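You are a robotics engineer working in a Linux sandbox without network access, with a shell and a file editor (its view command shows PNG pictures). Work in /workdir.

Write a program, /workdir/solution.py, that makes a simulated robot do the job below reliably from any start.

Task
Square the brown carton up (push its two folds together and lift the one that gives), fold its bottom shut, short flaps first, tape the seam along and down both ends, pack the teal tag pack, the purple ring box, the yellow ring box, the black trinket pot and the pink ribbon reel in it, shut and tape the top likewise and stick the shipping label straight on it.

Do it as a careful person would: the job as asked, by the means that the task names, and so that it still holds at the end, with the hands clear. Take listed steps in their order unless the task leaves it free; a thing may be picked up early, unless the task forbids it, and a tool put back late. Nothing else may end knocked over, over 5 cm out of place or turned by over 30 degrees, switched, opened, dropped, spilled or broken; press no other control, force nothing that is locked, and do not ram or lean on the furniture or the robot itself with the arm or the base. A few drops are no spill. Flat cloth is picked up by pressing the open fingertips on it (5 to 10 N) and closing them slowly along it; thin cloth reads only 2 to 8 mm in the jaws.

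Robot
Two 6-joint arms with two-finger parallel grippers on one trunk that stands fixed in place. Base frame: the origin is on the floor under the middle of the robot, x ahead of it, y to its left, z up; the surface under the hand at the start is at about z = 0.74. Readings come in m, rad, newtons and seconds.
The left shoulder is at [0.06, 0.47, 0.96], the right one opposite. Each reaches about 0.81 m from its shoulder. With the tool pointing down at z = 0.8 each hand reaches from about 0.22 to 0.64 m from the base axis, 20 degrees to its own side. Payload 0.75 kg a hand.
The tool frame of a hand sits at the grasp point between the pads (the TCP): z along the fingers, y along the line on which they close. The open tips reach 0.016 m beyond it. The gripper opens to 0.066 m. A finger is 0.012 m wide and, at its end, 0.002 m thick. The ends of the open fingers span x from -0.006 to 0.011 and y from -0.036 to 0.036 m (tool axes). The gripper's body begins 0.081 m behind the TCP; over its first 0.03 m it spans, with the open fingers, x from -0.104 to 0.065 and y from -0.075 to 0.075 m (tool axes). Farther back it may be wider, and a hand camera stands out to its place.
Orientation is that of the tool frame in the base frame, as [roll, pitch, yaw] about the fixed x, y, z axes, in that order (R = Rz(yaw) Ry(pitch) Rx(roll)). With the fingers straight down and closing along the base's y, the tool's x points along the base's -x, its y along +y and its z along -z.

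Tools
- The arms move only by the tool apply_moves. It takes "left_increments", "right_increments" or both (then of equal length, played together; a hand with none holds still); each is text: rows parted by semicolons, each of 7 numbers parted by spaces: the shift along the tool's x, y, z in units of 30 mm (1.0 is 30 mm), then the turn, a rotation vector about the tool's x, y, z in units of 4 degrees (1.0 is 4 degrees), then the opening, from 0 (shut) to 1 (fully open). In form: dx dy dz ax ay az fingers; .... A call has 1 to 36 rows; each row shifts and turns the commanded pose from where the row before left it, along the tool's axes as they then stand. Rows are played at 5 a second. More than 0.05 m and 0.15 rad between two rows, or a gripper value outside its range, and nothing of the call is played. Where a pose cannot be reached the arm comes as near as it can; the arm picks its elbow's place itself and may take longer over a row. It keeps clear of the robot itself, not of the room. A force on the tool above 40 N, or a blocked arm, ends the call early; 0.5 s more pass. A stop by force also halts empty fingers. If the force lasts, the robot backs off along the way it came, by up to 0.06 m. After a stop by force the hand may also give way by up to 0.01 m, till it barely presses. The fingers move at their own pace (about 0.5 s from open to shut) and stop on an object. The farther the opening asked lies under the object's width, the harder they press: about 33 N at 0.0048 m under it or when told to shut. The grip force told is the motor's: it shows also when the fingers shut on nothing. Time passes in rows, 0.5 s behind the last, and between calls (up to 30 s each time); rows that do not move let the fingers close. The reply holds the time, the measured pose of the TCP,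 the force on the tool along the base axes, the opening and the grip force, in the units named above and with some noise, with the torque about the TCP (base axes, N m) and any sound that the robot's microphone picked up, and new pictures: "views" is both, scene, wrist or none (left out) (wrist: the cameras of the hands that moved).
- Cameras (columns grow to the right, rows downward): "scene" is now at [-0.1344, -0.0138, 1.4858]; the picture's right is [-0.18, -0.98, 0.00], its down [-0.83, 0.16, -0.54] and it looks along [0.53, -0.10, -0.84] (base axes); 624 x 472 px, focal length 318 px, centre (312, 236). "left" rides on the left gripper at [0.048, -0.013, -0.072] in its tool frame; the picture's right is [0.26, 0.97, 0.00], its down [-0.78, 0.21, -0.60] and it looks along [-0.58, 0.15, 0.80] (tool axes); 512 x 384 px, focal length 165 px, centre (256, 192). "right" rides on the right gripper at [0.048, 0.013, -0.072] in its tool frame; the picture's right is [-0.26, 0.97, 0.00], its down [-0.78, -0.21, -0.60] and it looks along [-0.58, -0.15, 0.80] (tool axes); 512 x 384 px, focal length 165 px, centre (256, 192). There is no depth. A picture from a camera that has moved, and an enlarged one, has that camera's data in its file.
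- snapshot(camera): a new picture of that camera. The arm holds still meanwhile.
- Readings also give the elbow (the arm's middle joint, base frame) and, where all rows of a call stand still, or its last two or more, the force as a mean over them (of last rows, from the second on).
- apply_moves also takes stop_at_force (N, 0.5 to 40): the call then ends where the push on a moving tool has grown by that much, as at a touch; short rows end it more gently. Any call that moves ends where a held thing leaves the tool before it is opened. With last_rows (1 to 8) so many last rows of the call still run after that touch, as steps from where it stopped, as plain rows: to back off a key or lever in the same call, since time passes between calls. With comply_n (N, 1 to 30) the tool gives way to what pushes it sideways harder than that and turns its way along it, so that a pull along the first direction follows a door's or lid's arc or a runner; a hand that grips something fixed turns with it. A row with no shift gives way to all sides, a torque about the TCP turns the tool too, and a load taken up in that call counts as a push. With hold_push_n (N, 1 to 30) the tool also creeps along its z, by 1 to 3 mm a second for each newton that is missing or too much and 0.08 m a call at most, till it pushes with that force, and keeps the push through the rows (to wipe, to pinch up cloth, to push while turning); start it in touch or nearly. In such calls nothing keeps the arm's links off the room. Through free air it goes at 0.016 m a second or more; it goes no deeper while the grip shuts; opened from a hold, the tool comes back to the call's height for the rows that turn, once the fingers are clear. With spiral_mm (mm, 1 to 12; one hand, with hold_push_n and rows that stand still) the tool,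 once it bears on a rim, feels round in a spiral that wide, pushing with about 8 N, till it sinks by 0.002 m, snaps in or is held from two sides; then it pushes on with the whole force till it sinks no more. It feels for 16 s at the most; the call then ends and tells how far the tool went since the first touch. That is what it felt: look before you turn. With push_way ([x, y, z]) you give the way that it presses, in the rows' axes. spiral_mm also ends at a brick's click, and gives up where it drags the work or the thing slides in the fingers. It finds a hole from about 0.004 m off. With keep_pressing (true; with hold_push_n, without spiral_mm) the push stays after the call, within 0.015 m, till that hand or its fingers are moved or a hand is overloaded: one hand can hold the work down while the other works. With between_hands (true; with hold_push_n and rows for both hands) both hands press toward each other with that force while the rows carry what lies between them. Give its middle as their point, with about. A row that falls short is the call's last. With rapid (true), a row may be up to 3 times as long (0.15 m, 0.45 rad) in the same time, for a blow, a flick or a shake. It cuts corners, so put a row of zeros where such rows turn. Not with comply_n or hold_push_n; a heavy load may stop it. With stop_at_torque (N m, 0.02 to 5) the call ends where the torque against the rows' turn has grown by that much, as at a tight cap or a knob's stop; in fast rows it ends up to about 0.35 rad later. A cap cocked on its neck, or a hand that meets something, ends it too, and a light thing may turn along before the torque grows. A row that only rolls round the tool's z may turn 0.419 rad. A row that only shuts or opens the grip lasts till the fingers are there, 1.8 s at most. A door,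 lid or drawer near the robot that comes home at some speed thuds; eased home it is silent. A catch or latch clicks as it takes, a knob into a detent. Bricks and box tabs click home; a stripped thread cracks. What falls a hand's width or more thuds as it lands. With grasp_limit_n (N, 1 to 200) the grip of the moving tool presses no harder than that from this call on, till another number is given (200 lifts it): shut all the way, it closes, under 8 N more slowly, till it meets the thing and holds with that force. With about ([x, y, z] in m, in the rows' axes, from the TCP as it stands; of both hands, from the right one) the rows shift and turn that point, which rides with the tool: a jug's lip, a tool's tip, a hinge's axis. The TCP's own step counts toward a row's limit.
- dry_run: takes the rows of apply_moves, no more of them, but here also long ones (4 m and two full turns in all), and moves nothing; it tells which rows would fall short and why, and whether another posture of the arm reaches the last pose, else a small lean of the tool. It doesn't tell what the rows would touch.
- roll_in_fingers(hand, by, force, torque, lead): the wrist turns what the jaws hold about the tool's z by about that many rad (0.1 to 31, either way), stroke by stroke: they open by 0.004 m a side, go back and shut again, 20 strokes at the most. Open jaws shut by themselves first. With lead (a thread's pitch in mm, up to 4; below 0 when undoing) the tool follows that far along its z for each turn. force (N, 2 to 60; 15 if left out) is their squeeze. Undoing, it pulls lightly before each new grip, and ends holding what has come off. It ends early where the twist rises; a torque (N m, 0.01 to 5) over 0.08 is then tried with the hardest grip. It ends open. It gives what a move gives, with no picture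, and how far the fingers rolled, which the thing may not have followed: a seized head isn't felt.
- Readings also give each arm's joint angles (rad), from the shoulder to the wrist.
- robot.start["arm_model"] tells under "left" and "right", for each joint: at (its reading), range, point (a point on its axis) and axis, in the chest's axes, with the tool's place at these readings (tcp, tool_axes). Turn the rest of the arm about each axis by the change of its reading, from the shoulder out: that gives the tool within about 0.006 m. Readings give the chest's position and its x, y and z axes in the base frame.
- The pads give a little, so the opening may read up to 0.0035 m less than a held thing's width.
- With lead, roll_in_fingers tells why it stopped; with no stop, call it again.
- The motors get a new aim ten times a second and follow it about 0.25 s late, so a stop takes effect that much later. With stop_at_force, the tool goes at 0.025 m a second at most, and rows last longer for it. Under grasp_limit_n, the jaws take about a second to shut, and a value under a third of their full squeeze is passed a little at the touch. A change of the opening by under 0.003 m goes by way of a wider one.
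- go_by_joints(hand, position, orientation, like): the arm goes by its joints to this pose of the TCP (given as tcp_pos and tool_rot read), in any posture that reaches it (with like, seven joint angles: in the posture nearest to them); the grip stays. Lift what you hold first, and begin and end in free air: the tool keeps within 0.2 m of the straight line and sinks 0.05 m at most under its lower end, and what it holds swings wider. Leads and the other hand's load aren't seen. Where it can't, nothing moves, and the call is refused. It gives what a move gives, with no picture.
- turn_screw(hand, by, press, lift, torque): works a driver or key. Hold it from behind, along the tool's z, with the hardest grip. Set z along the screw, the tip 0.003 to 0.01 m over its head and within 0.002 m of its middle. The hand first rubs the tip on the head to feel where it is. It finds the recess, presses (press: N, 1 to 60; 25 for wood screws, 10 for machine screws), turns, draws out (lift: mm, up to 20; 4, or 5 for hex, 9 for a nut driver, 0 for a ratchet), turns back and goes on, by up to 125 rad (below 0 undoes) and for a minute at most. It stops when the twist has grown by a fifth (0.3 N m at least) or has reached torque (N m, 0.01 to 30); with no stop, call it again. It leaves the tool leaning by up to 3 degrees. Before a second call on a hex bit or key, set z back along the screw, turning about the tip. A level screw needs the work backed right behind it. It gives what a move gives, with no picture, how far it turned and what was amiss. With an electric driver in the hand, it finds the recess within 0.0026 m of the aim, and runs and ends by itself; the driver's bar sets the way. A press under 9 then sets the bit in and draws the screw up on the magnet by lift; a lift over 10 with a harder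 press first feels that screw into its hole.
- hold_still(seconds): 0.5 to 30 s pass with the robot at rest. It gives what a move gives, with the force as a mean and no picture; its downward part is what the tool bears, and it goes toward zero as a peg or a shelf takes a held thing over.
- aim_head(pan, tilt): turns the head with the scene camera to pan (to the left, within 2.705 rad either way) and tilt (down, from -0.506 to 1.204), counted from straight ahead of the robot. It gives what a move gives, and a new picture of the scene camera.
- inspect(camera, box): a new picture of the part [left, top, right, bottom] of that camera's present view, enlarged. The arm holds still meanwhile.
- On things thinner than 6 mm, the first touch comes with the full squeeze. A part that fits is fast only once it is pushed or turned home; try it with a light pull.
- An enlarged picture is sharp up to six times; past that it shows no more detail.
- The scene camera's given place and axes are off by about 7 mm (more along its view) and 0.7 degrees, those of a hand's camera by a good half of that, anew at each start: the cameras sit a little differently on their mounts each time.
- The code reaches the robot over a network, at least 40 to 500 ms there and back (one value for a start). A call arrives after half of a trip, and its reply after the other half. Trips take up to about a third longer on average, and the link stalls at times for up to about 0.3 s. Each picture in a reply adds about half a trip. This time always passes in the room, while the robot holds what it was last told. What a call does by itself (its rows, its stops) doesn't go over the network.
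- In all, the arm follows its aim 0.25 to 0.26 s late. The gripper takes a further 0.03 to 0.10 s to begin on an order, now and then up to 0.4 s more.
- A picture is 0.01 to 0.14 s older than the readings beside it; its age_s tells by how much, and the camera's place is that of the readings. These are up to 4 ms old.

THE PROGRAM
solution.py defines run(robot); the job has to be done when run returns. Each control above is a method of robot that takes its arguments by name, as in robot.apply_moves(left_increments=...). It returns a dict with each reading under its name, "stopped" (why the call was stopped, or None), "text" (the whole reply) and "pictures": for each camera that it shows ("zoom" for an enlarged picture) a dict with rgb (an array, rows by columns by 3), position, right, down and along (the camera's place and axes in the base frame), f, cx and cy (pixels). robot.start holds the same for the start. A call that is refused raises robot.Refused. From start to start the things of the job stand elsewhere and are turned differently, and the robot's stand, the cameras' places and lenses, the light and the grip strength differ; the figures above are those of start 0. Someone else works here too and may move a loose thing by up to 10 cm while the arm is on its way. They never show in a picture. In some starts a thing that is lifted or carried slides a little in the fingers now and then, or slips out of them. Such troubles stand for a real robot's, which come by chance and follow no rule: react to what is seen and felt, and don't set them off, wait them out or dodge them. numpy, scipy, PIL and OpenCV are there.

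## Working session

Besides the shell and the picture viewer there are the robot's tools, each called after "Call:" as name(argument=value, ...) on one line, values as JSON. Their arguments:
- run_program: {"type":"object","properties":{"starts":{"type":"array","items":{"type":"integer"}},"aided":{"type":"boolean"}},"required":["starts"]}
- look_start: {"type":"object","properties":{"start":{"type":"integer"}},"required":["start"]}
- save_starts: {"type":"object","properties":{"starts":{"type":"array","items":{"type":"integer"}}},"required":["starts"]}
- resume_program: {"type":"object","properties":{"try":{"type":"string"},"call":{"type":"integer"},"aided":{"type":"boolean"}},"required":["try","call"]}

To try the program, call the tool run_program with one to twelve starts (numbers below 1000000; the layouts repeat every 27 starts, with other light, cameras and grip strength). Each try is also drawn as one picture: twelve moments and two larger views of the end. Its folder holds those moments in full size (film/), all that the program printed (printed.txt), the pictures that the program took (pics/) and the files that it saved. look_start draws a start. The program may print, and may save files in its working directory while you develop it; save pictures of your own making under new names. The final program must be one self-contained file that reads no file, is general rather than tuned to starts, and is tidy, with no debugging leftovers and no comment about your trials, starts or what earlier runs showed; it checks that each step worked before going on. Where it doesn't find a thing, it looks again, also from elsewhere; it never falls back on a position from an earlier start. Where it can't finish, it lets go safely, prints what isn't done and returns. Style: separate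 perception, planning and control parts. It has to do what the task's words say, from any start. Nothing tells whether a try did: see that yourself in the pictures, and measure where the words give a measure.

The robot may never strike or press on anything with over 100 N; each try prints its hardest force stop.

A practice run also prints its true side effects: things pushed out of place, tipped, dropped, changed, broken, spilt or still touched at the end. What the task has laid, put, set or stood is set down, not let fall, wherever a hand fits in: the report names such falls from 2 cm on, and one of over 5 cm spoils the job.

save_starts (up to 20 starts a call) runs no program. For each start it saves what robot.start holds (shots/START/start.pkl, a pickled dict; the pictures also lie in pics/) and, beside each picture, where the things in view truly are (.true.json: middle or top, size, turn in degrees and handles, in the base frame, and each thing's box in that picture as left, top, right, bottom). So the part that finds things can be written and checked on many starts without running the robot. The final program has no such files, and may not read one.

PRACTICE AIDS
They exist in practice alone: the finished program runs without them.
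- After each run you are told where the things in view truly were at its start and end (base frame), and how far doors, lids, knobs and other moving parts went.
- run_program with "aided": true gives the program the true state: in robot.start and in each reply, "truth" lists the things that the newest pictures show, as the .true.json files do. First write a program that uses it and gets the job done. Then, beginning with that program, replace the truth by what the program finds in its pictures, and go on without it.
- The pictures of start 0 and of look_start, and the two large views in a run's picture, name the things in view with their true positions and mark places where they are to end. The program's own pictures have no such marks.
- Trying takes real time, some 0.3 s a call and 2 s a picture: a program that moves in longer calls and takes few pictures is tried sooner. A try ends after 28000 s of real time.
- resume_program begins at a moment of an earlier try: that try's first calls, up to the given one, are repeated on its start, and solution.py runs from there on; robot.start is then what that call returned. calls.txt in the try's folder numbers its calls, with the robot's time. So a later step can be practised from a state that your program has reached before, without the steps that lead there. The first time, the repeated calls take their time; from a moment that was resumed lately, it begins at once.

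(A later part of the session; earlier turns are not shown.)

```bash
cd /workdir && sed -n 505,660p src/p_job.py; sed -n 738,900p src/p_job.py
```

```text
            d.go({'right': wedge(mouth, 0.035)}, speed=0.06)
        raise Trouble('the short flaps do not go down')

    def bear_down(self, pose):
        """Hold the carton down with the left hand."""
        self.driver.move({'left': pose}, speed=0.06)
        self.driver.move({'left': pose}, push={'left': -22 * Z})

    def take_gun(self):
        """Pick the gun up by its handle, loosely at first, so that it sinks against the hand and can slip no further."""
        d, model = self.driver, ARMS['right']
        self.gun_stowed = False
        for slack in (0.012, 0.012, 0.016, 0.02):
            seen = self.see(GUN, self.gun.p, 0.12, ['right'])
            self.gun, q = seen, gun_pick(seen)
            high = model.carried(q, vec(-0.02, 0, 0.13))
            d.glide({'right': [np.r_[high[:4], max(high[4], 0.3), high[5]], high, model.carried(q, vec(-0.01, 0, 0.05))]}, opening=OPEN)
            now, quality = GUN.find(self.eyes.look('right'), self.gun.p, 0.12)
            if quality < 0.4 or now.gap(self.gun)[0] < slack and now.gap(self.gun)[1] < rad(8):
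                d.glide({'right': q}, speed=0.06)
                if 0.018 < d.grip('right', SHUT, force=9) < 0.027:
                    break
                d.grip('right', OPEN)
            self.clear_off(['right'])
        else:
            raise Trouble('the tape gun cannot be gripped')
        self.roller = Roller(d, self.eyes)
        d.glide({'right': [model.carried(q, up * Z) for up in (0.06, 0.12)]}, speed=0.05)
        d.grip('right', SHUT)
        d.call('hold_still', seconds=1)
        self.roller.hold = self.roller.look()

    def put_gun_back(self, aside=0 * Z):
        d, model = self.driver, ARMS['right']
        if d.right.width > 0.015:
            self.gun, self.gun_aside = self.gun.shifted(aside - self.gun_aside), aside
            q = gun_pick(self.gun @ Pose(-GUN_CREEP * X))
            if d.right.aim.gap(model.tool(q))[0] > 0.16:
                if self.carton.mouth.local(d.right.aim.at(self.roller.hold.p))[1] > -0.1:
                    self.roller.lift_off()
                self.clear_off(['left'])
                ready = model.solve(self.roller.tool_for(gun_ready(self.carton.mouth)))
                d.glide({'right': [model.carried((d.right.posture + ready) / 2, 0.05 * (X + Z)), ready, model.carried(q, 0.17 * Z)]})
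            d.glide({'right': model.carried(q, 0.1 * Z)})
            d.glide({'right': [model.carried(q, up * Z) for up in (0.05, 0.001)]}, speed=0.04)
            self.show('gun down', ['right'])  # DEV
            if d.right.pose.gap(model.tool(q))[0] > 0.025:
                raise Trouble('the tape gun does not go down on the table')
            self.gun_stowed = d.right.width > 0.015
        self.roller = None
        d.right.carry()
        d.grip('right', 0.05)
        self.clear_off()

    def stow_gun(self):
        """If the tape gun has been dropped, lay it back in its place. Says whether it's known to be there."""
        if self.gun_stowed:
            return True
        home, gun = self.gun.shifted(-self.gun_aside), self.see_fallen_gun()
        self.gun, self.gun_aside = home, np.zeros(3)
        lying = gun @ GUN_LYING.inv()
        shift, angle = lying.gap(home)
        print('  stow', round(shift, 3), round(deg(angle)), T('red tape gun'))  # DEV
        if shift > 0.1 or angle > rad(20):
            self.fetch_gun(gun, home)
        elif shift > 0.028:
            self.gun, self.gun_aside = level(*lying.p[:2], lying.yaw), (lying.p - home.p) * (1, 1, 0)
            self.take_gun()
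            self.put_gun_back()
        else:
            self.gun_stowed = True
        return self.gun_stowed

    def fetch_gun(self, gun, home):
        d, (q, poses) = self.driver, gun_fetch(gun, home, BASE_PLATE + self.carton.figure)
        d.glide({'right': [ARMS['right'].carried(q, 0.1 * Z), q]}, opening=OPEN)
        d.go({'right': poses[1]}, speed=0.06)
        if not 0.018 < d.grip('right', SHUT, force=13) < 0.027:
            raise Trouble('the tape gun is not in the fingers')
        self.fetching(poses)  # DEV
        d.move({'right': poses[2:]}, speed=0.08, rest=1)
        d.grip('right', OPEN)
        self.clear_off(['right'])

    def see_fallen_gun(self):
        centre = vec(0.52, -0.4, TABLE)
        for picture in self.views(centre, 0.36):
            gun, quality = fallen_gun(picture, centre, 0.4)
            if quality > 0.36:
                handle = gun.at(HANDLE_MIDDLE)
                gun, quality = fallen_gun(self.eyes.zoom(gun.at(HUB), 0.22), handle, 0.07)
                if quality > 0.42:
                    return gun
        raise Trouble('the tape gun is not to be seen')

    def tape(self):
        """Lay one strip up the far end, along the seam and down the near end, and cut it there.

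        Tape is heard to rip off the roll as it's laid, but for a strip's beginning; where it isn't, the roller presses harder.
        """
        d, model, mouth = self.driver, ARMS['right'], self.carton.mouth
        if gun_room(mouth) < 0.03:
            raise Trouble('the far end is out of the tape gun\'s reach')
        self.take_gun()
        roller = self.roller
        d.glide({'right': [model.carried(gun_pick(self.gun), 0.17 * Z), model.solve(roller.tool_for(gun_ready(mouth)))]})
        self.mark('gun')  # DEV

        def fly(spots):
            for spot in spots:
                roller.roll(gun_pose(mouth, *spot))

        def lay(spots, force, boosts=(1, 1.15, 1.3)):
            for spot in spots:
                any(roller.press(gun_pose(mouth, *spot), boost * mouth.R @ force) for boost in boosts)

        beyond = gun_pose(mouth, 0.145, 0.025, 20)
        d.go({'right': [roller.tool_for(gun) for gun in (beyond.shifted(vec(0, -0.1, 0.01)), beyond, gun_pose(mouth, 0.14, -0.02, 12))]})
        fly([(0.138, -0.044, 5), (0.128, *UP_FAR_END[0][1:])])
        lay(UP_FAR_END[:1], -5.5 * X, [1])
        lay(UP_FAR_END[1:], -6 * X)
        mouth = mouth.shifted(roller.depth)
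        fly(ROUND_FAR_CORNER)
        lay(ALONG_SEAM[:2], -7.6 * Z)
        d.go({'left': [straddle(mouth, 0.05), straddle(mouth, 0.07).shifted(vec(-0.03, 0.12, 0))]})
        self.park(['left'])
        lay(ALONG_SEAM[2:5], -7.6 * Z)
        d.glide({'left': [top_pin(mouth, 0.12).shifted(0.15 * Y), top_pin(mouth, 0.07).shifted(0.05 * Y)]})
        d.go({'left': top_pin(mouth, 0.02)})
        self.bear_down(top_pin(mouth, 0))
        lay(ALONG_SEAM[5:], -7.6 * Z)
        self.mark('edge')  # DEV
        fly(ROUND_NEAR_CORNER)
        lay(DOWN_NEAR_END, 6 * X)
        x, z, _ = DOWN_NEAR_END[-1]
        any('snap' in roller.roll(gun_pose(mouth, x, z, lean), mouth.R @ (4 * X)) for lean in (47, 41, 36, 32))
        roller.roll(gun_pose(mouth, x - 0.02, z, 45))
        d.go({'right': roller.tool_for(gun_pose(mouth, -0.165, -0.02, 52))}, speed=0.05)
        self.put_gun_back()
        self.carton = self.carton.sealed()

    def is_taped(self):
        """Look for the tape on the seam and the near end, and with the right hand's camera on the far end."""
        mouth = self.carton.mouth
        picture = self.eyes.zoom(mouth.at(0, 0, -0.02), 0.13)
        shares = {name: tape_share(picture, mouth, name) for name in ('seam', 'near end')}
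        self.driver.glide({'right': [far_end_view(mouth).shifted(vec(-0.04, -0.06, 0.08)), far_end_view(mouth)]}, opening=OPEN)
        shares['far end'] = tape_share(self.eyes.look('right'), mouth, 'far end')
        self.clear_off(['right'])
        print('  shares', shares)  # DEV
        bare = [name for name, share in shares.items() if share < 0.85]
        if bare:
            print('The tape has gaps on the %s.' % ' and the '.join(bare))
        return not bare

    # ---- Turning the carton over and packing it ----
        self.carton = self.carton.but(near=-28, far=-32)
        self.clear_off()

    def pack(self, good):
        """The right hand packs; what it cannot take from where it stands, the left hand sets before it."""
        frame = self.see_good(good)
        carton = self.see_carton()
        if np.all(np.abs(carton.place.local(frame.p)[:2]) < (HALF_LENGTH, HALF_WIDTH)):
            del self.goods[good.name]
            return True
        if not carton.is_at(self.places.packing, 0.03, 10):
            self.pinch()
            self.set_down(self.places.packing, 0.006)
            return False
        lean = math.copysign(15, SLOTS[good.name][1])
        pick = best_pick('right', good, frame, {lean: way_into(carton, good, lean)}, self.obstacles(good))
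        if pick:
            return self.put_in(good, *pick)
        if not (self.move_good(good, self.places.relays) or self.slide_good(good) or self.make_room(good)):
            raise Trouble('no hand can get at the %s' % good.name)
        return False

    def see_good(self, good):
        """Look for the good around its last place, and failing that all over the work place."""
        try:
            self.goods[good.name] = self.see(good, self.goods[good.name].p, 0.13, [])
        except Trouble:
            self.goods[good.name] = self.see(good, vec(0.4, 0.02, TABLE), 0.3)
        return self.goods[good.name]

    def others(self, good):
        return [other for other in GOODS if other is not good and other.name in self.goods]

    def surroundings(self, but=None):
        """The goods, the label's feeder and the robot's own base."""
        return sum((other.body.placed(self.goods[other.name]) for other in self.others(but)), BASE_PLATE + FEEDER.placed(self.label))

    def obstacles(self, good):
        return self.surroundings(good) + self.carton.figure

    def slide_good(self, good):
        """Slide a flat good under the left hand's finger tips to where they have room around it. Says whether that was done."""
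        d, frame, obstacles = self.driver, self.goods[good.name], self.obstacles(good)
        ways = ways_down(good, self.places.relays[0], obstacles)
        goal = good.height < 0.6 * good.width and slide_goal(good, frame, ways, obstacles, self.floor)
        if goal:
            print('  slide', (goal.p - frame.p).round(3))  # DEV
            d.glide({'left': [good_pin(frame, good, up) for up in (0.14, 0.07)]}, opening=OPEN)
            self.confirm_good('left', good)
            d.grip('left', 0.016)
            d.go({'left': good_pin(frame, good, 0.012)}, speed=0.06)
            d.move({'left': good_pin(frame, good)}, speed=0.04)
            for place in (frame, goal):
                d.move({'left': good_pin(place, good)}, speed=0.04, rest=1, push={'left': -4 * Z})
                self.show('slid', ['left'])  # DEV
            self.goods[good.name] = goal
            d.go({'left': good_pin(goal, good, 0.07)})
            self.clear_off(['left'])
        return bool(goal)

    def make_room(self, good):
        """Set one of the good's nearest neighbours on a spare spot. Says whether that was done."""
        frame = self.goods[good.name]
        for other in sorted(self.others(good), key=lambda other: self.see_good(other).gap(frame)[0])[:2]:
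            obstacles = self.obstacles(other)
            spots = [spot for spot in self.places.spare if spot.gap(frame)[0] > 0.1]
            if self.move_good(other, sorted(spots, key=lambda spot: -obstacles.distance(other.body.placed(spot).lines[:, 0]))):
                return True
        return False

    def move_good(self, good, spots):
        """With the left hand, set the good on the first of the spots that is free. Says whether that was done."""
        d, frame, obstacles = self.driver, self.goods[good.name], self.obstacles(good)
        for spot in spots:
            ways = ways_down(good, spot, obstacles) if spot.gap(frame)[0] > 0.02 else {}
            pick = best_pick('left', good, frame, ways, obstacles)
            if pick:
                grip, way = pick
                self.take('left', good, grip, transfer(grip, way))
                d.go({'left': transfer(grip, way, 2)[1:-1]})
                self.check_grip()
                d.move({'left': way[2]}, speed=0.05)
                self.show('set', ['left'])  # DEV
                self.let_go(spot, OPEN)
                d.go({'left': way[0]})
                self.clear_off(['left'])
                return True
        return False

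    def take(self, hand, good, grip, then):
        """Grip the good, after a last look from just over it, and draw it up."""
        d, model = self.driver, ARMS[hand]
        q = model.start_for([over(grip, 0.09), grip, *then])
        d.glide({hand: [model.carried(q, 0.08 * Z), q]}, opening=good.opening)
        d.go({hand: over(grip, 0.05)})
        self.confirm_good(hand, good)
        d.go({hand: grip}, speed=0.06)
        d.grip(hand, SHUT, force=GENTLE_GRIP)
        self.held = hand, good, grip
        self.check_grip()
        d.go({hand: over(grip, 0.09)})
        self.check_grip()

    def confirm_good(self, hand, good):
        """With the hand about to touch the good, make sure that it's still where it was seen."""
        frame = self.goods[good.name]
        seen_twice = self.doubted is not None and self.doubted.gap(frame)[0] < 0.005
        reach, least = (0.02, 0.3) if seen_twice else (0.012, good.plain_fit)
        if not good.is_at(self.eyes.look(hand), frame, reach, least):
            self.doubted = frame
            raise Trouble('the %s is no longer where it was seen' % good.name)

    def is_gripped(self):
        hand, good, _ = self.held
        return -0.007 < self.driver.arms[hand].width - good.width < 0.003

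    def check_grip(self):
        if not self.is_gripped():
            raise Trouble('the %s is not in the fingers' % self.held[1].name)

    def let_go(self, frame, opening):
        hand, good, _ = self.held
        self.goods[good.name], self.held = frame, None
        self.driver.grip(hand, opening)

    def put_good_back(self):
        """Set the held good down where it was taken; if it has slipped out, it's to be looked for under the hand."""
        d, (hand, good, grip) = self.driver, self.held
        arm = d.arms[hand]
        print('  BACK', hand, good.name, arm.width, arm.pose, T(good.name))  # DEV
        carried = np.linalg.norm((arm.aim.p - grip.p)[:2]) > 0.03
        if d.grip(hand, SHUT, force=GENTLE_GRIP) > 0.01 and carried:
            d.go({hand: arm.aim.shifted(max(0, (0.95 if hand == 'right' else 0.86) - arm.aim.p[2]) * Z)})
        if arm.width < 0.01:
            return self.let_go(level(*arm.pose.p[:2], 0), 0.03)
        if carried:
            d.glide({hand: arm.nearest(over(grip, 0.09))})
        d.move({hand: grip}, speed=0.06)
        self.let_go(self.goods[good.name], OPEN)

    def put_in(self, good, grip, way):
        d, model = self.driver, ARMS['right']
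        self.take('right', good, grip, [])
        d.glide({'right': [model.carried(d.right.posture, (way[0].p[2] - d.right.aim.p[2]) * Z), model.start_for(way)]})
        d.go({'right': way[1]})
        self.check_grip()
        d.move({'right': way[2:]}, speed=0.05)
        self.show('set', ['right'])  # DEV
        slot = self.carton.place @ Pose((*SLOTS[good.name][:2], 0.008))
        self.let_go(slot, d.right.width + 0.009)
        d.go({'right': way[1]})
        inside = good.is_at(self.eyes.look('right'), slot, 0.025, 0.28)
        d.go({'right': way[0]})
        self.park(['right'])
        if not inside:
            raise Trouble('the %s is not seen in the carton' % good.name)
        del self.goods[good.name]
        return True

    # ---- The label ----

    def stick_label(self):
        carton = self.see_carton()
```

```bash
cd /workdir && sed -n 125,315p src/e_things.py; cat src/n_gun.py
```

```text
        results.append((match.score * match.quality ** 2, found, match.quality))
        note(match)  # DEV
    return max(results, key=lambda result: result[0])[1:]


def carton_now(picture, carton):
    """The carton where the picture shows it, if it was moved as a whole; else where it was."""
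    match = carton_match(Edges(picture, robot_pixels(picture)), carton, [1] * 5)
    score = match.solve().score
    near = match.values
    match.solve(match.places(0.12, rad(30), 2))
    note(match, 'stay %.0f' % score)  # DEV
    return carton.but(match.values if match.score > 1.2 * score + 5 else near)


# Where the tape belongs: each face's frame from the mouth, with x along the tape, and the span along that.
TAPED_FACES = {'seam': (Pose(CARD * Z), (-0.104, 0.105)),
               'near end': (Pose(-(HALF_LENGTH + CARD / 2) * X, turn(Y, rad(90))), (0.008, 0.053)),
               'far end': (Pose((HALF_LENGTH + CARD / 2) * X, turn(Y, rad(90))), (0.008, 0.053))}


def tape_share(picture, mouth, name):
    """How much of a face's middle line is under tape, which is less blue than the card beside it."""
    face, span = TAPED_FACES[name]
    rgb = cv2.blur(picture.sample(grid(mouth @ face, span, (-0.06, 0.061), 0.002)).astype(np.float32), (3, 1)) + 5
    blue, aside = np.log(rgb[..., 2] / rgb[..., 0]), np.abs(np.arange(-30, 31)) * 0.002
    taped = blue < np.median(blue[aside > 0.042]) - 0.15
    note_tape(picture, name, rgb, blue, aside, taped)  # DEV
    return np.mean(taped[(aside > 0.003) & (aside < 0.011)].mean(0) > 0.7)


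COLOURS = {'teal': (37, 172, 162), 'purple': (168, 129, 222), 'yellow': (230, 197, 60), 'red': (196, 48, 57),
           'white': (248, 242, 240), 'grey': (153, 138, 122)}


def likeness(rgb, colour):
    """How much (0 to 1) white-balanced pixels have the named colour, in light or in some shade."""
    ratios = np.log(rgb + 20) - np.log(np.array(COLOURS[colour]) + 20)
    light = ratios.mean(-1)
    cast = np.linalg.norm(ratios - light[..., None], axis=-1)
    plain = colour in ('white', 'grey')
    return np.exp(-(cast / (0.12 if plain else 0.3)) ** 2 - (light / (0.3 if plain else 0.7)) ** 2).astype(np.float32)


def band_mean(values, inner, outer):
    """The mean over a ring about each cell."""
    distance = np.hypot(*np.mgrid[-int(outer):int(outer) + 1, -int(outer):int(outer) + 1])
    band = ((distance >= inner) & (distance <= outer)).astype(np.float32)
    return cv2.filter2D(values, -1, band / band.sum())


def fit_rigid(edges, figure, guess, reach, swing):
    """The frame near the guess in which a figure that stands level fits best, and the quality of that fit."""
    match = Match(edges, lambda values: figure.placed(level(*values, guess.p[2])),
                  (*guess.p[:2], guess.yaw), (reach + 0.01, reach + 0.01, swing + 0.001))
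    match.solve(match.places(reach, swing, 2))
    note(match, quiet=True)  # DEV
    return level(*match.values, guess.p[2]), match.quality


class Thing:
    """A rigid thing that stands level, known by its figure and by a patch of colour on its top, over its frame's origin."""

    def __init__(self, name, figure, height, radius, middle, rim, slack, swing, sure_fit=0.4):
        self.name, self.figure, self.height, self.sure_fit = name, figure, height, sure_fit
        self.radius, self.middle, self.rim = radius, middle, rim
        self.slack, self.swing = slack, swing  # how far the thing may be from the patch, and turned from the base axes

    def patches(self, picture, centre, reach):
        """Places with the one colour in the middle, the other at the rim and none of it beyond: (strength, point)."""
        step = 0.003
        points = grid(Pose(centre), (-reach, reach), (-reach, reach), step)
        rgb = picture.sample(points) * picture.gains
        inside, around = likeness(rgb, self.middle) * picture.shows(points), likeness(rgb, self.rim)
        size = self.radius / step
        score = (band_mean(inside, 0, 0.65 * size) * band_mean(around, 0.8 * size, 1.1 * size)
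                 * (1 - band_mean(around, 2 * size, 2.4 * size)) ** 3)
        peaks = np.argwhere((score == ndimage.maximum_filter(score, 9)) & (score > max(0.06, 0.3 * score.max())))
        return sorted(((score[i, j], points[i, j]) for i, j in peaks), key=lambda patch: -patch[0])[:3]

    def find(self, picture, centre, reach, floor=lambda point: TABLE):
        """The thing's frame within reach of the centre, on the height that `floor` gives, and the fit's quality."""
        edges, results = Edges(picture), [(0, None, 0.0)]
        for strength, point in self.patches(picture, vec(*centre[:2], floor(centre) + self.height), reach + 0.04):
            frame, quality = fit_rigid(edges, self.figure, level(*point[:2], 0, floor(point)), self.slack, self.swing)
            results.append(((quality > self.sure_fit) + quality * strength ** 0.3, frame, quality))
            note_thing(self, frame, quality, strength)  # DEV
        return max(results, key=lambda result: result[0])[1:]


class Good(Thing):
    """A thing to be packed. Its frame is under its middle, with x across its width."""

    def __init__(self, name, length, width, height, is_round, middle, rim):
        top = Figure.ring(height * Z, width / 2) if is_round else Figure.oblong(width, length, height)
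        if middle != rim:
            top += Figure.oblong(width - 0.008, length - 0.008, height)
        super().__init__(name, top, height, width / 2, middle, rim, 0.012, 0 if is_round else math.pi / 2)
        self.width, self.opening = width, min(OPEN, width + 0.014)
        self.body = (Figure.drum(height / 2 * Z, width / 2, height / 2) if is_round else
                     Figure.block(vec(-width / 2, -length / 2, 0), vec(width / 2, length / 2, height)))
        self.plain_fit = 0.36 if is_round else 0.43 if length == width else 0.53  # more than its body fits where it isn't
        self.turns = np.arange(0, 360, 15 if is_round else 90 if length == width else 180)  # that leave it the same

    def is_at(self, picture, frame, reach, least):
        """Whether a near view shows the good's body within reach of the frame, with a fit of at least that quality."""
        found, quality = fit_rigid(Edges(picture), self.body, frame, reach, rad(10))
        keep(picture, 'g%04d' % DEV['n']) if DEV['pics'] else 0; note_thing(self, found, quality, 0); print('   off', (frame.local(found.p) * 1000).round())  # DEV
        return quality > least and found.gap(frame)[0] < reach


GOODS = [Good('teal tag pack', 0.075, 0.045, 0.024, False, 'teal', 'teal'),
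         Good('purple ring box', 0.051, 0.051, 0.04, False, 'grey', 'purple'),
         Good('yellow ring box', 0.051, 0.051, 0.04, False, 'grey', 'yellow'),
         Good('black trinket pot', 0.049, 0.049, 0.046, True, 'red', 'red'),
         Good('pink ribbon reel', 0.052, 0.052, 0.026, True, 'white', 'white')]
BOARD_HALF, BOARD_HEIGHT = vec(0.1, 0.125, 0), 0.008
BOARD = Figure.oblong(*2 * BOARD_HALF[:2], BOARD_HEIGHT)

LABEL_LENGTH, LABEL_WIDTH, FEEDER_HEIGHT = 0.114, 0.076, 0.075
LABEL = Thing('shipping label', Figure.oblong(LABEL_LENGTH, LABEL_WIDTH, 0), 0, 0.036, 'white', 'white', 0.04, rad(50), 0.52)
FEEDER = (Figure.block(vec(-0.045, -0.06, -FEEDER_HEIGHT), vec(0.075, 0.06, 0))  # from the label on it
          + Figure.block(vec(-LABEL_LENGTH, -LABEL_WIDTH, -0.06) / 2, vec(LABEL_LENGTH, LABEL_WIDTH, 0) / 2))


def label_shade(picture, label):
    """How much darker it is just before the label's near edge than farther off; an edge that stands up casts a shadow."""
    red = np.median(picture.sample(grid(label, vec(-0.02, 0) - LABEL_LENGTH / 2, (-0.03, 0.03), 0.001))[..., 0], 0)
    return 1 - red[-7:].min() / np.median(red[:8])


# The tape gun's frame has its origin amid the roller, x from the handle to the roll, z along the roller.
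HUB = vec(-0.106, 0.059, 0)
GUN_FIGURE = (Figure.drum(HUB, 0.054, 0.024) + Figure.ring(HUB + 0.024 * Z, 0.037) + Figure.drum(0 * Z, 0.0118, 0.0245)
              + Figure.block(vec(-0.2945, 0.0225, -0.016), vec(-0.172, 0.0435, 0.016))
              + Figure(panels=[(vec(-0.195, 0.02, -0.027), 0.195 * X, 0.055 * Y)]))
GUN_LYING = Pose(0.029 * Z - HUB)  # the gun's frame, from the table under its hub
GUN = Thing('tape gun', GUN_FIGURE.placed(GUN_LYING), 0.053, 0.034, 'red', 'red', 0.015, rad(50))

HANDLE = Thing('handle', None, 0, 0.012, 'red', 'red', 0, 0)
HANDLE_MIDDLE = vec(-0.24, 0.033, 0)
GUN_WHOLE = (GUN_FIGURE + Figure.ring(HUB - 0.024 * Z, 0.037)
             + Figure.loop([(x, y, -0.029) for x, y in ((-0.003, -0.005), (-0.05, 0.004), (-0.19, 0.02), (-0.19, 0.075), (-0.084, 0.07))])
             + Figure(panels=[(HUB + vec(-0.04, -0.04, z), 0.08 * X, 0.08 * Y) for z in (-0.024, 0.024)]))


def fallen_gun(picture, centre, reach):
    """The frame of the tape gun where it has fallen, on either side and perhaps propped up, and the fit's quality."""
    def resting(values):
        frame = level(*values[:3], TABLE + 0.029) @ Pose(R=turn(Y, values[3]) @ turn(X, values[4])) @ Pose(-HANDLE_MIDDLE)
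        ray = picture.pose.p - frame.at(HUB)
        return frame.shifted((TABLE - frame.at(GUN_WHOLE.lines)[..., 2].min()) * ray / ray[2])

    edges, matches = Edges(picture), []
    for _, point in HANDLE.patches(picture, vec(*centre[:2], TABLE + 0.035), reach):
        for roll in (0, math.pi):
            match = Match(edges, lambda values: GUN_WHOLE.placed(resting(values)), (*point[:2], 0, 0, roll), (0.1, 0.1, 4, 0.2, 0.2))
            matches.append(match.solve(match.places(0.06, math.pi, 2)))
    results = [(0, None, 0.0)]
    for match in sorted(matches, key=lambda match: match.score)[-2:]:
        flat, starts = match.values, [match.values]
        for tilts in itertools.product((-0.2, 0, 0.2), repeat=2):
            match.guess = flat + (0, 0, 0, *tilts)
            starts += match.places(0.025, 0.15, 1)
        match.guess = flat
        match.solve(sorted(starts, key=match.rough)[-3:])
        results.append((match.score, resting(match.values), match.quality))
        note(match, quiet=match.quality < 0.3); print('  fallen', flat.round(2), match.values.round(2), round(match.score), round(match.quality, 2))  # DEV
    return max(results, key=lambda result: result[0])[1:]


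# What the right hand's camera sees of the gun when it's held.
GUN_FACE = (Figure.ring(HUB + 0.024 * Z, 0.054) + Figure.ring(HUB + 0.024 * Z, 0.0375) + Figure.ring(HUB + 0.029 * Z, 0.013)
            + Figure(Figure.panel(vec(-0.225, 0.0225, 0.015), 0.021 * Y, 0.058 * X, sides=3).lines))
GUN_HELD = Pose((-0.192, 0.033, -0.002), tool_axes(vec(cos(36), 0, -sin(36)), -Y)).inv()  # its usual frame in the tool's


def gun_in_hand(picture, tool):
    """The held gun's frame in the tool's, and the quality of the fit."""
    def slipped(values):
        return Pose(R=GUN_HELD.R) @ nudge(values) @ Pose(-GUN_HELD.inv().p)

    match = Match(Edges(picture), lambda values: GUN_FACE.placed(tool @ slipped(values)), np.zeros(6),
                  (0.008, 0.002, 0.005, 0.12, 0.15, 0.12))
    trials = [vec(shift, 0, 0, -twist * swing, rise, swing) for shift in (-0.005, 0, 0.005, 0.01) for twist in (0, 0.5, 1)
              for rise in np.arange(-0.32, 0.1, 0.04) for swing in np.arange(-0.2, 0.21, 0.04)]
    match.solve(sorted(trials, key=match.rough)[-5:])
    note(match, quiet=match.quality > 0.55)  # DEV
    return slipped(match.values), match.quality


class Roller:
    """Guides the roller of the tape gun in the right hand.

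    Pressed, the gun gives in the fingers and the arm trails, so the hand's camera checks on it after every move.
    """

    def __init__(self, driver, eyes):
        self.driver, self.eyes, self.arm = driver, eyes, driver.right
        self.hold = GUN_HELD  # the gun's frame in the tool's, when it touches nothing
        self.give = np.zeros(3)  # how far the pressed roller has given way from there
        self.trim = np.zeros(3)  # how far the arm trails its aim at the roller
        self.depth = np.zeros(3)  # how far the face that it presses on lies from where it's expected
        self.arm.carry(GUN_WEIGHT, self.hold.at(GUN_CENTRE), self.hold.p)

    def look(self):
        """The gun's frame in the tool's."""
        for _ in range(2):
            seen, quality = gun_in_hand(self.eyes.look('right'), self.arm.pose)
            self.quality = quality  # DEV
            if quality > 0.42 and 0.018 < self.arm.width < 0.028:
                return seen
        raise Trouble('the tape gun does not sit right in the hand')

    def tool_for(self, gun):
        return gun.shifted(self.trim + self.depth) @ self.hold.shifted(self.give).inv()

    def roll(self, gun, force=0 * Z):
        """Take the gun to a pose, pressing its roller on with the force. Returns the sounds that it made."""
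        self.give, self.depth = self.give * force.any(), self.depth * force.any()
        self.driver.move({'right': self.tool_for(gun)}, speed=0.04, push={'right': force})
        seen = self.look()
        miss = self.arm.aim.at(seen.p) - self.arm.pose.at(seen.p) - self.trim
        if force.any():
            way = unit(force)
            self.give = seen.p - self.hold.p
            self.depth = way * np.clip((self.arm.pose.at(seen.p) - gun.p) @ way, -0.008, 0.008)
            miss -= way * (miss @ way)
        else:
            self.hold = seen
        self.trim = np.clip(self.trim + 0.7 * miss, -0.015, 0.015)
        self.told_roll(gun, force, seen)  # DEV
        return self.driver.heard

    def press(self, gun, force):
        """Press until tape is heard to come off the roll, which is returned, or until the gun gives no further."""
        for _ in range(4):
            given = self.give
            if 'rip' in self.roll(gun, force):
                return True
            if np.linalg.norm(self.give - given) < 0.003:
                break
        return False

    def lift_off(self):
        """Draw the gun off what it presses on, and out to the right."""
        away = -0.015 * unit(self.arm.push) if self.arm.push.any() else 0 * Z
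        free = self.arm.model.tool(self.arm.model.carried(self.arm.posture, self.arm.aim.R @ self.give + away))
        self.give, self.depth = np.zeros((2, 3))
        self.driver.go({'right': [free, free.shifted(vec(0, -0.14, 0.04))]}, speed=0.05)
```

```bash
cd /workdir && sed -n 175,388p src/m_plan.py
```

```text
def long_flap_push(mouth, hand, angle, out=0.0, up=0.0):
    """Open finger tips on the outside of the hand's long flap."""
    side = SIDE[hand]
    spot = vec(0, side * (0.0755 + out - 0.058 * sin(angle) + 0.004 * cos(angle)), up + 0.058 * cos(angle) + 0.004 * sin(angle))
    return mouth @ tip_at(spot, leaning(np.interp(angle, (55, 90), (70, 52)), -90 * side, -90), x=0.004)


def wedge(mouth, up):
    """The right hand between the edges of the short flaps, in the half that the left flap doesn't cover."""
    return mouth @ tip_at(vec(0, -0.035, up), leaning(10, 90, 90))


def straddle(mouth, up, toward=-45):
    """The left hand with a finger on each long flap, near the robot's end."""
    return mouth @ lowest_at(vec(-0.075, 0, 0.005 + up), leaning(45, toward, -90), OPEN)


def top_pin(mouth, up):
    """The left hand on the left flap, beside the tape."""
    return mouth @ lowest_at(vec(0.05, 0.045, 0.004 + up), leaning(58, -90, -90), OPEN)


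def far_end_view(mouth):
    """The right hand behind the carton, its camera facing the far end."""
    return mouth @ Pose((0.17, -0.05, 0.035), leaning(20, 45, 180))


def clasp(middle, hand, pitch, gap=0.0, lean=60):
    """Open finger tips on a long wall, turned about the line through both hands."""
    side = SIDE[hand]
    return middle @ tip_at(side * (0.0785 + gap) * Y, leaning(lean, -90 * side, -90), x=0.008).turned(Y, rad(pitch), 0 * Z)


# ---- The tape gun ----

GUN_WEIGHT, GUN_CENTRE = 5.0, vec(-0.125, 0.045, 0)
GUN_CREEP = 0.007  # how far it slides forward in the fingers between being lifted and laid down


def gun_pick(gun):
    """The right arm's posture for gripping the lying gun's handle, with the big camera over the handle's end."""
    model = ARMS['right']
    options = []
    for slope, askew in itertools.product(range(52, 72), (0, 2, -2)):
        grip = Pose((-0.188, 0.033, 0.003), turn(Z, rad(askew)) @ tool_axes(vec(cos(slope), 0, -sin(slope)), -Y))
        options += [(min(model.margin(q), 0.5) - 0.002 * slope - 0.08 * abs(askew) + 0.05 * (q[4] > 0), q)
                    for q in model.postures(gun @ GUN_LYING @ grip) if model.margin(q) > 0]
    if not options:
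        raise Trouble('the tape gun is out of reach')
    return max(options, key=lambda option: option[0])[1]


def gun_fetch(gun, home, obstacles):
    """How the right hand takes the fallen gun by the handle's end, lets it hang and lays it on its plate at home.

    The gun pivots in the fingers meanwhile. Returns the first posture and the poses, of which the second is the grip.
    """
    model, end = ARMS['right'], HANDLE_MIDDLE - 0.015 * X
    across, obstacles = unit(gun.R[:, 1] * (1, 1, 0)), obstacles + GUN_WHOLE.placed(gun)
    spot = np.maximum(gun.at(end), (-1, -1, TABLE + 0.022))
    out = (gun.at(end * Y) - model.shoulder) * (1, 1, 0)
    top = vec(*(model.shoulder + unit(out) * np.clip(np.linalg.norm(out), 0.3, 0.48))[:2], TABLE + 0.3)

    def laying(goal, slope, side):
        point = goal.turned(goal.R[:, 1], rad(slope), goal.at(0.005, 0, -0.029)).at(end) - min(0.07, 0.002 * slope) * goal.R[:, 0]
        return Pose(point, turn(goal.R[:, 1], -rad(min(35, slope))) @ tool_axes(-Z, side * goal.R[:, 1]))

    options = []
    for side, lean in itertools.product((1, -1), range(-50, 51, 10)):
        hanging = Pose(top, tool_axes(-Z, side * across))
        grip = Pose(spot, turn(across, rad(lean)) @ hanging.R)
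        points = grip.at(hand_outline(OPEN))
        room = min(obstacles.distance(points), points[:, 2].min() - TABLE + 0.005)
        rise = [Pose(spot + (top - spot) * (1 - cos(a), 1 - cos(a), sin(a)), grip.toward(hanging, a / 90).R) for a in (15, 30, 50, 70, 90)]
        for askew, about in itertools.product((0, 25, -25), (-math.pi, math.pi)) if room > 0.003 else []:
            goal = home.turned(Z, rad(askew)) @ GUN_LYING
            yaw, ready = about + wrap(bearing(goal.R[:, 1]) - bearing(across) - about), laying(goal, 95, side).shifted(0.03 * Z)
            swing = [Pose(top + (vec(min(0.52, ready.p[0]), ready.p[1], top[2]) - top) * share, turn(Z, yaw * share) @ hanging.R)
                     for share in np.linspace(0.125, 1, 8)]
            poses = [grip.backed(0.08), grip, *rise, *swing, ready, *(laying(goal, slope, side) for slope in (95, 80, 65, 50, 35, 20, 8, 0))]
            if model.reaches(poses):
                postures = model.chain(poses)
                bend = min(0.3, *(abs(q[4]) for q in postures))
                options.append((min(room, 0.01) + 0.05 * bend - 0.0001 * (abs(lean) + 3 * abs(askew) + 5 * abs(yaw)), postures[0], poses))
    if not options:
        raise Trouble('the tape gun lies out of reach')
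    return max(options, key=lambda option: option[0])[1:]


def gun_pose(mouth, x, z, lean):
    """The gun over the seam with its roller at (x, z), its handle leaning from upright toward the robot."""
    forward, axis = vec(sin(lean), 0, -cos(lean)), -Y
    return mouth @ Pose((x, 0, z), np.column_stack([forward, np.cross(axis, forward), axis]))


def gun_ready(mouth):
    """Where the gun waits, over and to the right of the carton."""
    return gun_pose(mouth, 0.08, 0.06, 20).shifted(-0.17 * Y)


# A strip's course, as (x, z, lean): the roller presses at each spot on a face, and goes round the corners in the air.
UP_FAR_END = [(0.1245, z, 3) for z in (-0.048, -0.03, -0.012)]
ROUND_FAR_CORNER = [(0.129, -0.006, 10), (0.128, 0.024, 17), (0.101, 0.023, 17)]
ALONG_SEAM = [(x, 0.0155, np.interp(x, (-0.105, -0.02, 0.04, 0.1), (50, 32, 21, 16)))
              for x in (0.102, 0.064, 0.026, -0.012, -0.05, -0.076, -0.1)]
ROUND_NEAR_CORNER = [(-0.11, 0.022, 51), (-0.134, 0.016, 54), (-0.13, -0.011, 56)]
DOWN_NEAR_END = [(-0.1245, z, 56) for z in (-0.012, -0.03, -0.048)]


def gun_room(mouth):
    """The room (rad) that the right arm's joints have at the far end, where it has to reach farthest."""
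    return ARMS['right'].best_ease([gun_pose(mouth, *spot) @ GUN_HELD.inv() for spot in UP_FAR_END + ROUND_FAR_CORNER])


# ---- The goods ----

GENTLE_GRIP = 12  # N; the goods crack under the full squeeze

# In the carton: x, y, and the tilt toward the end wall that keeps the gripper's body inside.
SLOTS = {'teal tag pack': (0.0, 0.027, 0), 'purple ring box': (-0.058, 0.038, 9), 'yellow ring box': (-0.054, -0.041, 6),
         'black trinket pot': (0.058, 0.038, 9), 'pink ribbon reel': (0.042, -0.042, 4)}


def nip(frame, good, lean):
    """The hand on a good, leaning toward the frame's y, with the big camera on the upper side."""
    height = max(good.height - 0.016, 0.008 + 0.008 * sin(abs(lean)))
    return frame @ tip_at(height * Z, leaning(abs(lean), math.copysign(90, lean), -90), x=0.001)


def over(grip, distance):
    """Where the hand comes from for a grip: from straight above, or along its fingers if they lean much."""
    return grip.backed(distance) if grip.R[2, 2] > -cos(20) else grip.shifted(distance * Z)


def transfer(grip, way, legs=8):
    """The left hand's poses from over its grip to the end of a way down."""
    return [over(grip, 0.09).toward(way[0], share) for share in np.linspace(0, 1, legs + 1)] + way[1:]


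def best_pick(hand, good, frame, ways, obstacles, least_room=0.003):
    """The roomiest grip on the good from which the hand can go on by one of {lean: poses}: (grip, poses), or None."""
    model, outline, options = ARMS[hand], hand_outline(good.opening), []
    for lean, way in ways.items():
        for angle in good.turns if model.reaches(way) else []:
            grip = nip(frame.turned(Z, rad(angle)), good, lean)
            poses = [over(grip, distance) for distance in (0.09, 0.06, 0.04, 0.02, 0)]
            points = np.concatenate([pose.at(outline) for pose in poses])
            room = min(obstacles.distance(points), points[:, 2].min() - TABLE + 0.005) if model.reaches(poses) else 0
            if room > least_room and (hand == 'right' or model.reaches(poses + transfer(grip, way))):
                options.append((min(room, 0.014) - 0.0001 * abs(lean) - 0.002 * grip.gap(way[-1])[1], grip, way))
    return max(options, key=lambda option: option[0])[1:] if options else None


def good_pin(frame, good, up=0.0):
    """The left hand's finger tips side by side on the good's top."""
    return lowest_at(frame.p + (good.height + up) * Z, leaning(31, -25, -90), 0.016)


def slide_goal(good, frame, ways, obstacles, floor):
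    """The nearest place that the good can be slid to, for the left hand to take it from there, or None."""
    outline = hand_outline(0.016)
    for distance, toward in itertools.product((0.02, 0.035, 0.05, 0.07, 0.085), range(0, 360, 10)):
        way = heading(rad(toward))
        course = [frame.shifted(share * distance * way) for share in (0, 0.5, 1)]
        pins = [good_pin(place, good, up) for place in course for up in (0.14, 0.06, 0)]
        body = np.concatenate([good.body.placed(place).lines[:, 0] for place in course[1:]])
        if (max(map(floor, body)) == floor(frame.p) == floor(course[-1].p + 0.03 * way)
                and obstacles.distance(np.concatenate([body, *(pin.at(outline) for pin in pins)])) > 0.006
                and ARMS['left'].reaches(pins) and best_pick('left', good, course[-1], ways, obstacles, 0.007)):
            return course[-1]
    return None


def ways_down(good, spot, obstacles):
    """For each lean with which the left hand has room to set the good on the spot, its poses on the way down."""
    if obstacles.distance(good.body.placed(spot).lines[:, 0]) < 0.015:
        return {}
    ways = {lean: [over(nip(spot, good, lean), distance) for distance in (0.09, 0.02, 0)] for lean in (-17, -25, -38, -50)}
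    return {lean: way for lean, way in ways.items() if obstacles.distance(way[-1].at(hand_outline(OPEN))) > 0.003}


def way_into(carton, good, lean):
    """The right hand's poses from over the carton down to the good's slot in it."""
    x, y, tilt = SLOTS[good.name]
    slot = carton.place @ Pose((x, y, 0.011 + 0.025 * sin(tilt)), turn(Y, -np.sign(x) * rad(tilt)))
    rise = carton.place.R @ vec(-0.2 * np.sign(x), -0.08 * np.sign(y), 1)
    return [nip(slot, good, lean).shifted(up * rise) for up in (0.18, 0.06, 0.03, 0)]


# ---- The label. Its frame is amid its face, with x along it; it bends at each third of its length. ----

LABEL_SPOT = Pose((0, 0.028, CARD))  # from the mouth
LABEL_BITE = 0.013


def label_nip(label, back=0.0, up=0.0, tilt=20):
    """The left hand's fingers over and under the label's near edge, coming from the left."""
    axes = leaning(90 - tilt, 0, 0)
    return label @ tip_at(vec(LABEL_BITE - LABEL_LENGTH / 2 - back, 0, up), turn(axes[:, 1], -rad(38)) @ axes, x=0.001)


def label_held(label, droop, tilt=20, up=0.0):
    """The left hand holding the label so that its far edge is in place and its free part slopes down to that."""
    free, held = 2 * LABEL_LENGTH / 3, LABEL_LENGTH / 3 - LABEL_BITE
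    return label_nip(label, free * (cos(droop) - 1) + held * (cos(tilt) - 1), free * sin(droop) + held * sin(tilt) + up, tilt)


def label_press(label, x, up=0.0):
    """The right hand's finger tips side by side across the label."""
    return label @ lowest_at(vec(x, 0, up), leaning(12, 0, -90))
```

```bash
cd /workdir && sed -n 1,234p src/b_control.py
```

```text
# ======================================================================================
# Control: absolute moves on top of the robot's incremental rows
# ======================================================================================

class Arm:
    """One arm's state: where it is meant to be and what its motors were last told."""

    PLAY = vec(0.005, 0.011, 0.0085, 0.004, 0.0035, 0.006)  # how far each joint trails, by friction
    STIFFNESS = vec(80, 250, 250, 50, 80, 30)  # N m / rad
    PUSH_STEP = 4.0  # N a row

    def __init__(self, hand, reading):
        self.hand, self.model = hand, ARMS[hand]
        self.offsets = np.zeros(6)  # true joint angles less their readings
        self.lead = np.zeros(6)
        self.push = np.zeros(3)  # the force that the tool is to exert
        self.strain = np.zeros(6)  # what the joints are told beyond their place for that force
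        self.opening = OPEN
        self.carry()
        self.read(reading)
        self.anchor(1.0, self.joints)

    def carry(self, weight=0.0, centre=(0, 0, 0), contact=(0, 0, 0)):
        """Tell what is held: its weight, and where it has its centre and touches the work (tool frame)."""
        self.weight, self.centre, self.contact = weight, centre, contact

    def read(self, reading):
        self.read_joints = self.model.from_reading(reading[self.hand + '_joint angles'])
        self.width = reading[self.hand + '_gripper_width']
        self.force = np.array(reading[self.hand + '_ft_force'])  # DEV

    @property
    def joints(self):
        return self.read_joints + self.offsets

    @property
    def pose(self):
        return self.model.tool(self.joints)

    @property
    def aim(self):
        return self.model.tool(self.posture)

    @property
    def lag(self):
        """How far the tool stands from where it is meant to be."""
        return self.pose.gap(self.aim)[0]

    def nearest(self, pose):
        """The posture for the pose that the joints have the shortest way to, or None."""
        return min((q for q in self.model.postures(pose) if self.model.margin(q) > 0),
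                   key=lambda q: np.abs(q - self.posture).sum(), default=None)

    def anchor(self, share, posture=None):
        """Take it that the present command stands for a posture this much nearer to the measured one."""
        posture = self.posture if posture is None else posture
        self.posture = self.model.solve(self.model.tool(posture).toward(self.pose, share), self.joints)
        if self.posture is None:
            self.posture = self.joints
        self.command = self.model.tool(self.told(self.posture))

    def told(self, posture):
        """The joint angles that the motors have to be told for a posture."""
        return posture - self.offsets + self.lead + self.strain

    def halt(self):
        """Take it that the motors are told to stay where they are, as after a stop."""
        self.lead, self.strain, self.push = np.zeros(6), np.zeros(6), np.zeros(3)
        self.anchor(1.0)

    def set_offsets(self, offsets):
        self.posture, self.offsets = self.posture + offsets - self.offsets, offsets

    def plan(self, poses):
        """The postures along the poses; raises where one is out of reach.

        Where the wrist comes nearly straight, the joints go evenly from the posture before to the one after.
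        """
        postures, skipped = [self.posture], 0
        for k, pose in enumerate(poses):
            last = postures[-1]
            q = self.model.solve(pose, last)
            if q is not None and abs(q[4]) < self.model.STRAIGHT and k < len(poses) - 1:
                skipped += 1
                continue
            if q is None or self.model.margin(q) < min(0, self.model.margin(self.posture)):
                raise Trouble('the %s hand cannot reach %s' % (self.hand, pose))
            postures += [last + (q - last) * (i + 1) / (skipped + 1) for i in range(skipped + 1)]
            skipped = 0
        return postures[1:]

    def route(self, points):
        """The legs (see ArmModel.legs) through poses or postures; raises where one is out of reach."""
        legs = [(self.posture, False)]
        for goal in self.model.chain(points) if isinstance(points[0], Pose) else points:
            if goal is None or self.model.margin(goal) < min(0, self.model.margin(self.posture)):
                raise Trouble('the %s hand cannot reach %s' % (self.hand, points[-1]))
            legs += self.model.legs(legs[-1][0], goal)
        return legs[1:]

    def row(self, posture, opening, push):
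        """The increment that takes the arm to the posture, each joint led by its play."""
        self.lead = np.clip(self.lead + 8 * (posture - self.posture), -self.PLAY, self.PLAY)
        change = push - self.push
        self.push = self.push + change * min(1.0, self.PUSH_STEP / max(np.linalg.norm(change), 1e-9))
        self.strain = sum(self.model.torques(posture, force, point) / self.STIFFNESS
                          for force, point in ((self.push, self.contact), (self.weight * Z, self.centre)))
        step = self.command.inv() @ self.model.tool(self.told(posture))
        shift, angle = Pose().gap(step)
        step = Pose().toward(step, 1 / max(1, shift / 0.049, angle / 0.147))
        self.posture, self.command, self.opening = posture, self.command @ step, opening
        values = [*(step.p / 0.03), *(rotvec(step.R) / rad(4)), np.clip(opening / OPEN, 0, 1)]
        return ' '.join('%.4f' % v for v in values)


class Driver:
    """Plays paths of true, absolute tool poses with one or both arms. A move that is stopped raises Trouble."""

    ROW_TIME, MAX_ROWS = 0.2, 36
    JOINT_STEP = 0.18  # rad; the most that a joint turns in a row
    ASTRAY = 0.07  # m; no contact holds a hand that far from its aim

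    def __init__(self, robot):
        self.robot = robot
        self.arms = {hand: Arm(hand, robot.start) for hand in HANDS}
        self.left, self.right = self.arms['left'], self.arms['right']
        self.heard = ''  # the sounds of the last move
        self.reading = robot.start  # DEV

    def call(self, name, **arguments):
        try:
            reply = getattr(self.robot, name)(**arguments)
        except self.robot.Refused as refusal:
            raise Trouble('%s was refused: %s' % (name, refusal))
        if 'left_joint angles' in reply:
            self.reading = reply  # DEV
            for arm in self.arms.values():
                arm.read(reply)
        return reply

    def play(self, paths, free=(), **options):
        """Play {hand: [(posture, opening, push), ...]}, one a row.

        The hands in `free` touch nothing at the end, so their miss there corrects later commands.
        """
        easing = max((math.ceil(np.linalg.norm(self.arms[hand].push) / Arm.PUSH_STEP) for hand in free), default=0)
        paths = {hand: [(self.arms[hand].posture, self.arms[hand].opening, path[0][2])] * easing + path
                 for hand, path in paths.items()}
        count = max(max(len(path), math.ceil(np.linalg.norm(path[-1][2] - self.arms[hand].push) / Arm.PUSH_STEP))
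                    for hand, path in paths.items())
        self.heard = ''
        for first in range(0, count, self.MAX_ROWS):
            rows = range(first, min(count, first + self.MAX_ROWS))
            texts = {hand + '_increments': '; '.join(self.arms[hand].row(*path[min(k, len(path) - 1)]) for k in rows)
                     for hand, path in paths.items()}
            reply = self.call('apply_moves', views='none', **texts, **options)
            self.heard += ''.join(line for line in reply['text'].splitlines() if line.startswith('heard'))
            astray = 'out of reach' in reply['text'] or any(self.arms[hand].lag > self.ASTRAY for hand in paths)
            if astray or reply['stopped']: print('  ASTRAY #%d' % DEV['n'], rows, {h: (self.arms[h].posture.round(2), self.arms[h].joints.round(2), self.arms[h].pose.p.round(3), self.arms[h].force) for h in paths}, [l for l in reply['text'].splitlines() if 'reach' in l], [f.name + str(f.lineno) for f in __import__('traceback').extract_stack()[-5:-1]])  # DEV
            if reply['stopped'] or astray:
                for hand in paths:
                    self.arms[hand].halt()
                raise Trouble('a move ended early: %s' % (reply['stopped'] or 'the arm did not follow'))
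        if any(self.arms[hand].lag > 0.012 for hand in free):
            self.call('hold_still', seconds=0.5)
        for hand in free:
            arm = self.arms[hand]
            if arm.lag > 0.018: print('  MISS', hand, round(arm.lag, 3), arm.aim.p, arm.pose.p)  # DEV
            arm.anchor(0.6 if arm.lag < 0.02 else 1.0)

    def move(self, goals, speed=0.12, spin=0.55, rest=0, push=None, **options):
        """Move the hands in step along straight legs: {hand: pose or [pose or (pose, opening), ...]}."""
        legs = {}
        for hand, points in goals.items():
            opening, legs[hand] = self.arms[hand].opening, []
            for point in points if isinstance(points, list) else [points]:
                pose, opening = point if isinstance(point, tuple) else (point, opening)
                legs[hand].append((pose, opening))
        steps = {hand: [] for hand in goals}
        last = {hand: self.arms[hand].aim for hand in goals}
        for k in range(max(len(leg) for leg in legs.values())):
            now = {hand: leg[min(k, len(leg) - 1)] for hand, leg in legs.items()}
            gaps = [last[hand].gap(pose) for hand, (pose, _) in now.items()]
            rows = max(1, *(math.ceil(max(d / speed, a / spin) / self.ROW_TIME - 1e-6) for d, a in gaps))
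            for hand, (pose, opening) in now.items():
                steps[hand] += [(last[hand].toward(pose, (i + 1) / rows), opening) for i in range(rows)]
                last[hand] = pose
        plans = {hand: [self.arms[hand].posture, *self.arms[hand].plan([pose for pose, _ in path])] for hand, path in steps.items()}
        swings = np.max([np.abs(np.diff(plan, axis=0)).max(1) for plan in plans.values()], 0)
        shares = [(k, (i + 1) / parts) for k, parts in enumerate(1 + (swings // self.JOINT_STEP).astype(int)) for i in range(parts)]
        self.play({hand: [(plan[k] + (plan[k + 1] - plan[k]) * share, steps[hand][k][1], (push or {}).get(hand, np.zeros(3)))
                          for k, share in shares + shares[-1:] * rest] for hand, plan in plans.items()}, **options)

    def go(self, goals, **options):
        """Like move, for paths that end in free air."""
        self.move(goals, free=tuple(goals), **options)

    def grip(self, hand, width, force=200):
        """Open or shut the fingers, squeezing no harder than the force from now on. Returns how wide they stand."""
        arm = self.arms[hand]
        self.play({hand: [(arm.posture, width, arm.push)]}, grasp_limit_n=force)
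        return arm.width

    def glide(self, goals, speed=0.17, spin=0.55, opening=None):
        """Go through free air along straight lines in joint space: {hand: pose, posture or a list of them}."""
        routes = {hand: self.arms[hand].route(points if isinstance(points, list) else [points]) for hand, points in goals.items()}
        while any(routes.values()):
            paths = {}
            for hand, route in routes.items():
                arm = self.arms[hand]
                if route and route[0][1]:
                    self.swing(hand, route.pop(0)[0])
                width = arm.opening if opening is None else opening[hand] if isinstance(opening, dict) else opening
                q = arm.posture
                while route and not route[0][1]:
                    stop = route.pop(0)[0]
                    fine = [arm.model.tool(q + (stop - q) * s) for s in np.linspace(0, 1, 21)]
                    seconds = 20 * max(max(d / speed, a / spin) for d, a in map(Pose.gap, fine, fine[1:]))
                    rows = max(1, math.ceil(max(seconds, np.abs(stop - q).max() / (2 * spin)) / self.ROW_TIME))
                    paths.setdefault(hand, []).extend((q + (stop - q) * (i + 1) / rows, width, np.zeros(3)) for i in range(rows))
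                    q = stop
            self.play(paths, free=tuple(paths))

    def swing(self, hand, posture):
        """Go to a posture by the robot's own joint move, which unlike rows can take the wrist through the straight."""
        arm = self.arms[hand]
        joints = arm.told(posture)
        pose = arm.model.tool(joints)
        reply = self.call('go_by_joints', hand=hand, position=pose.p.tolist(), like=arm.model.to_reading(joints),
                          orientation=Rotation.from_matrix(pose.R).as_euler('xyz').tolist())
        if reply['stopped']:
            arm.halt()
            raise Trouble('a move ended early: %s' % reply['stopped'])
        arm.anchor(1.0)
```

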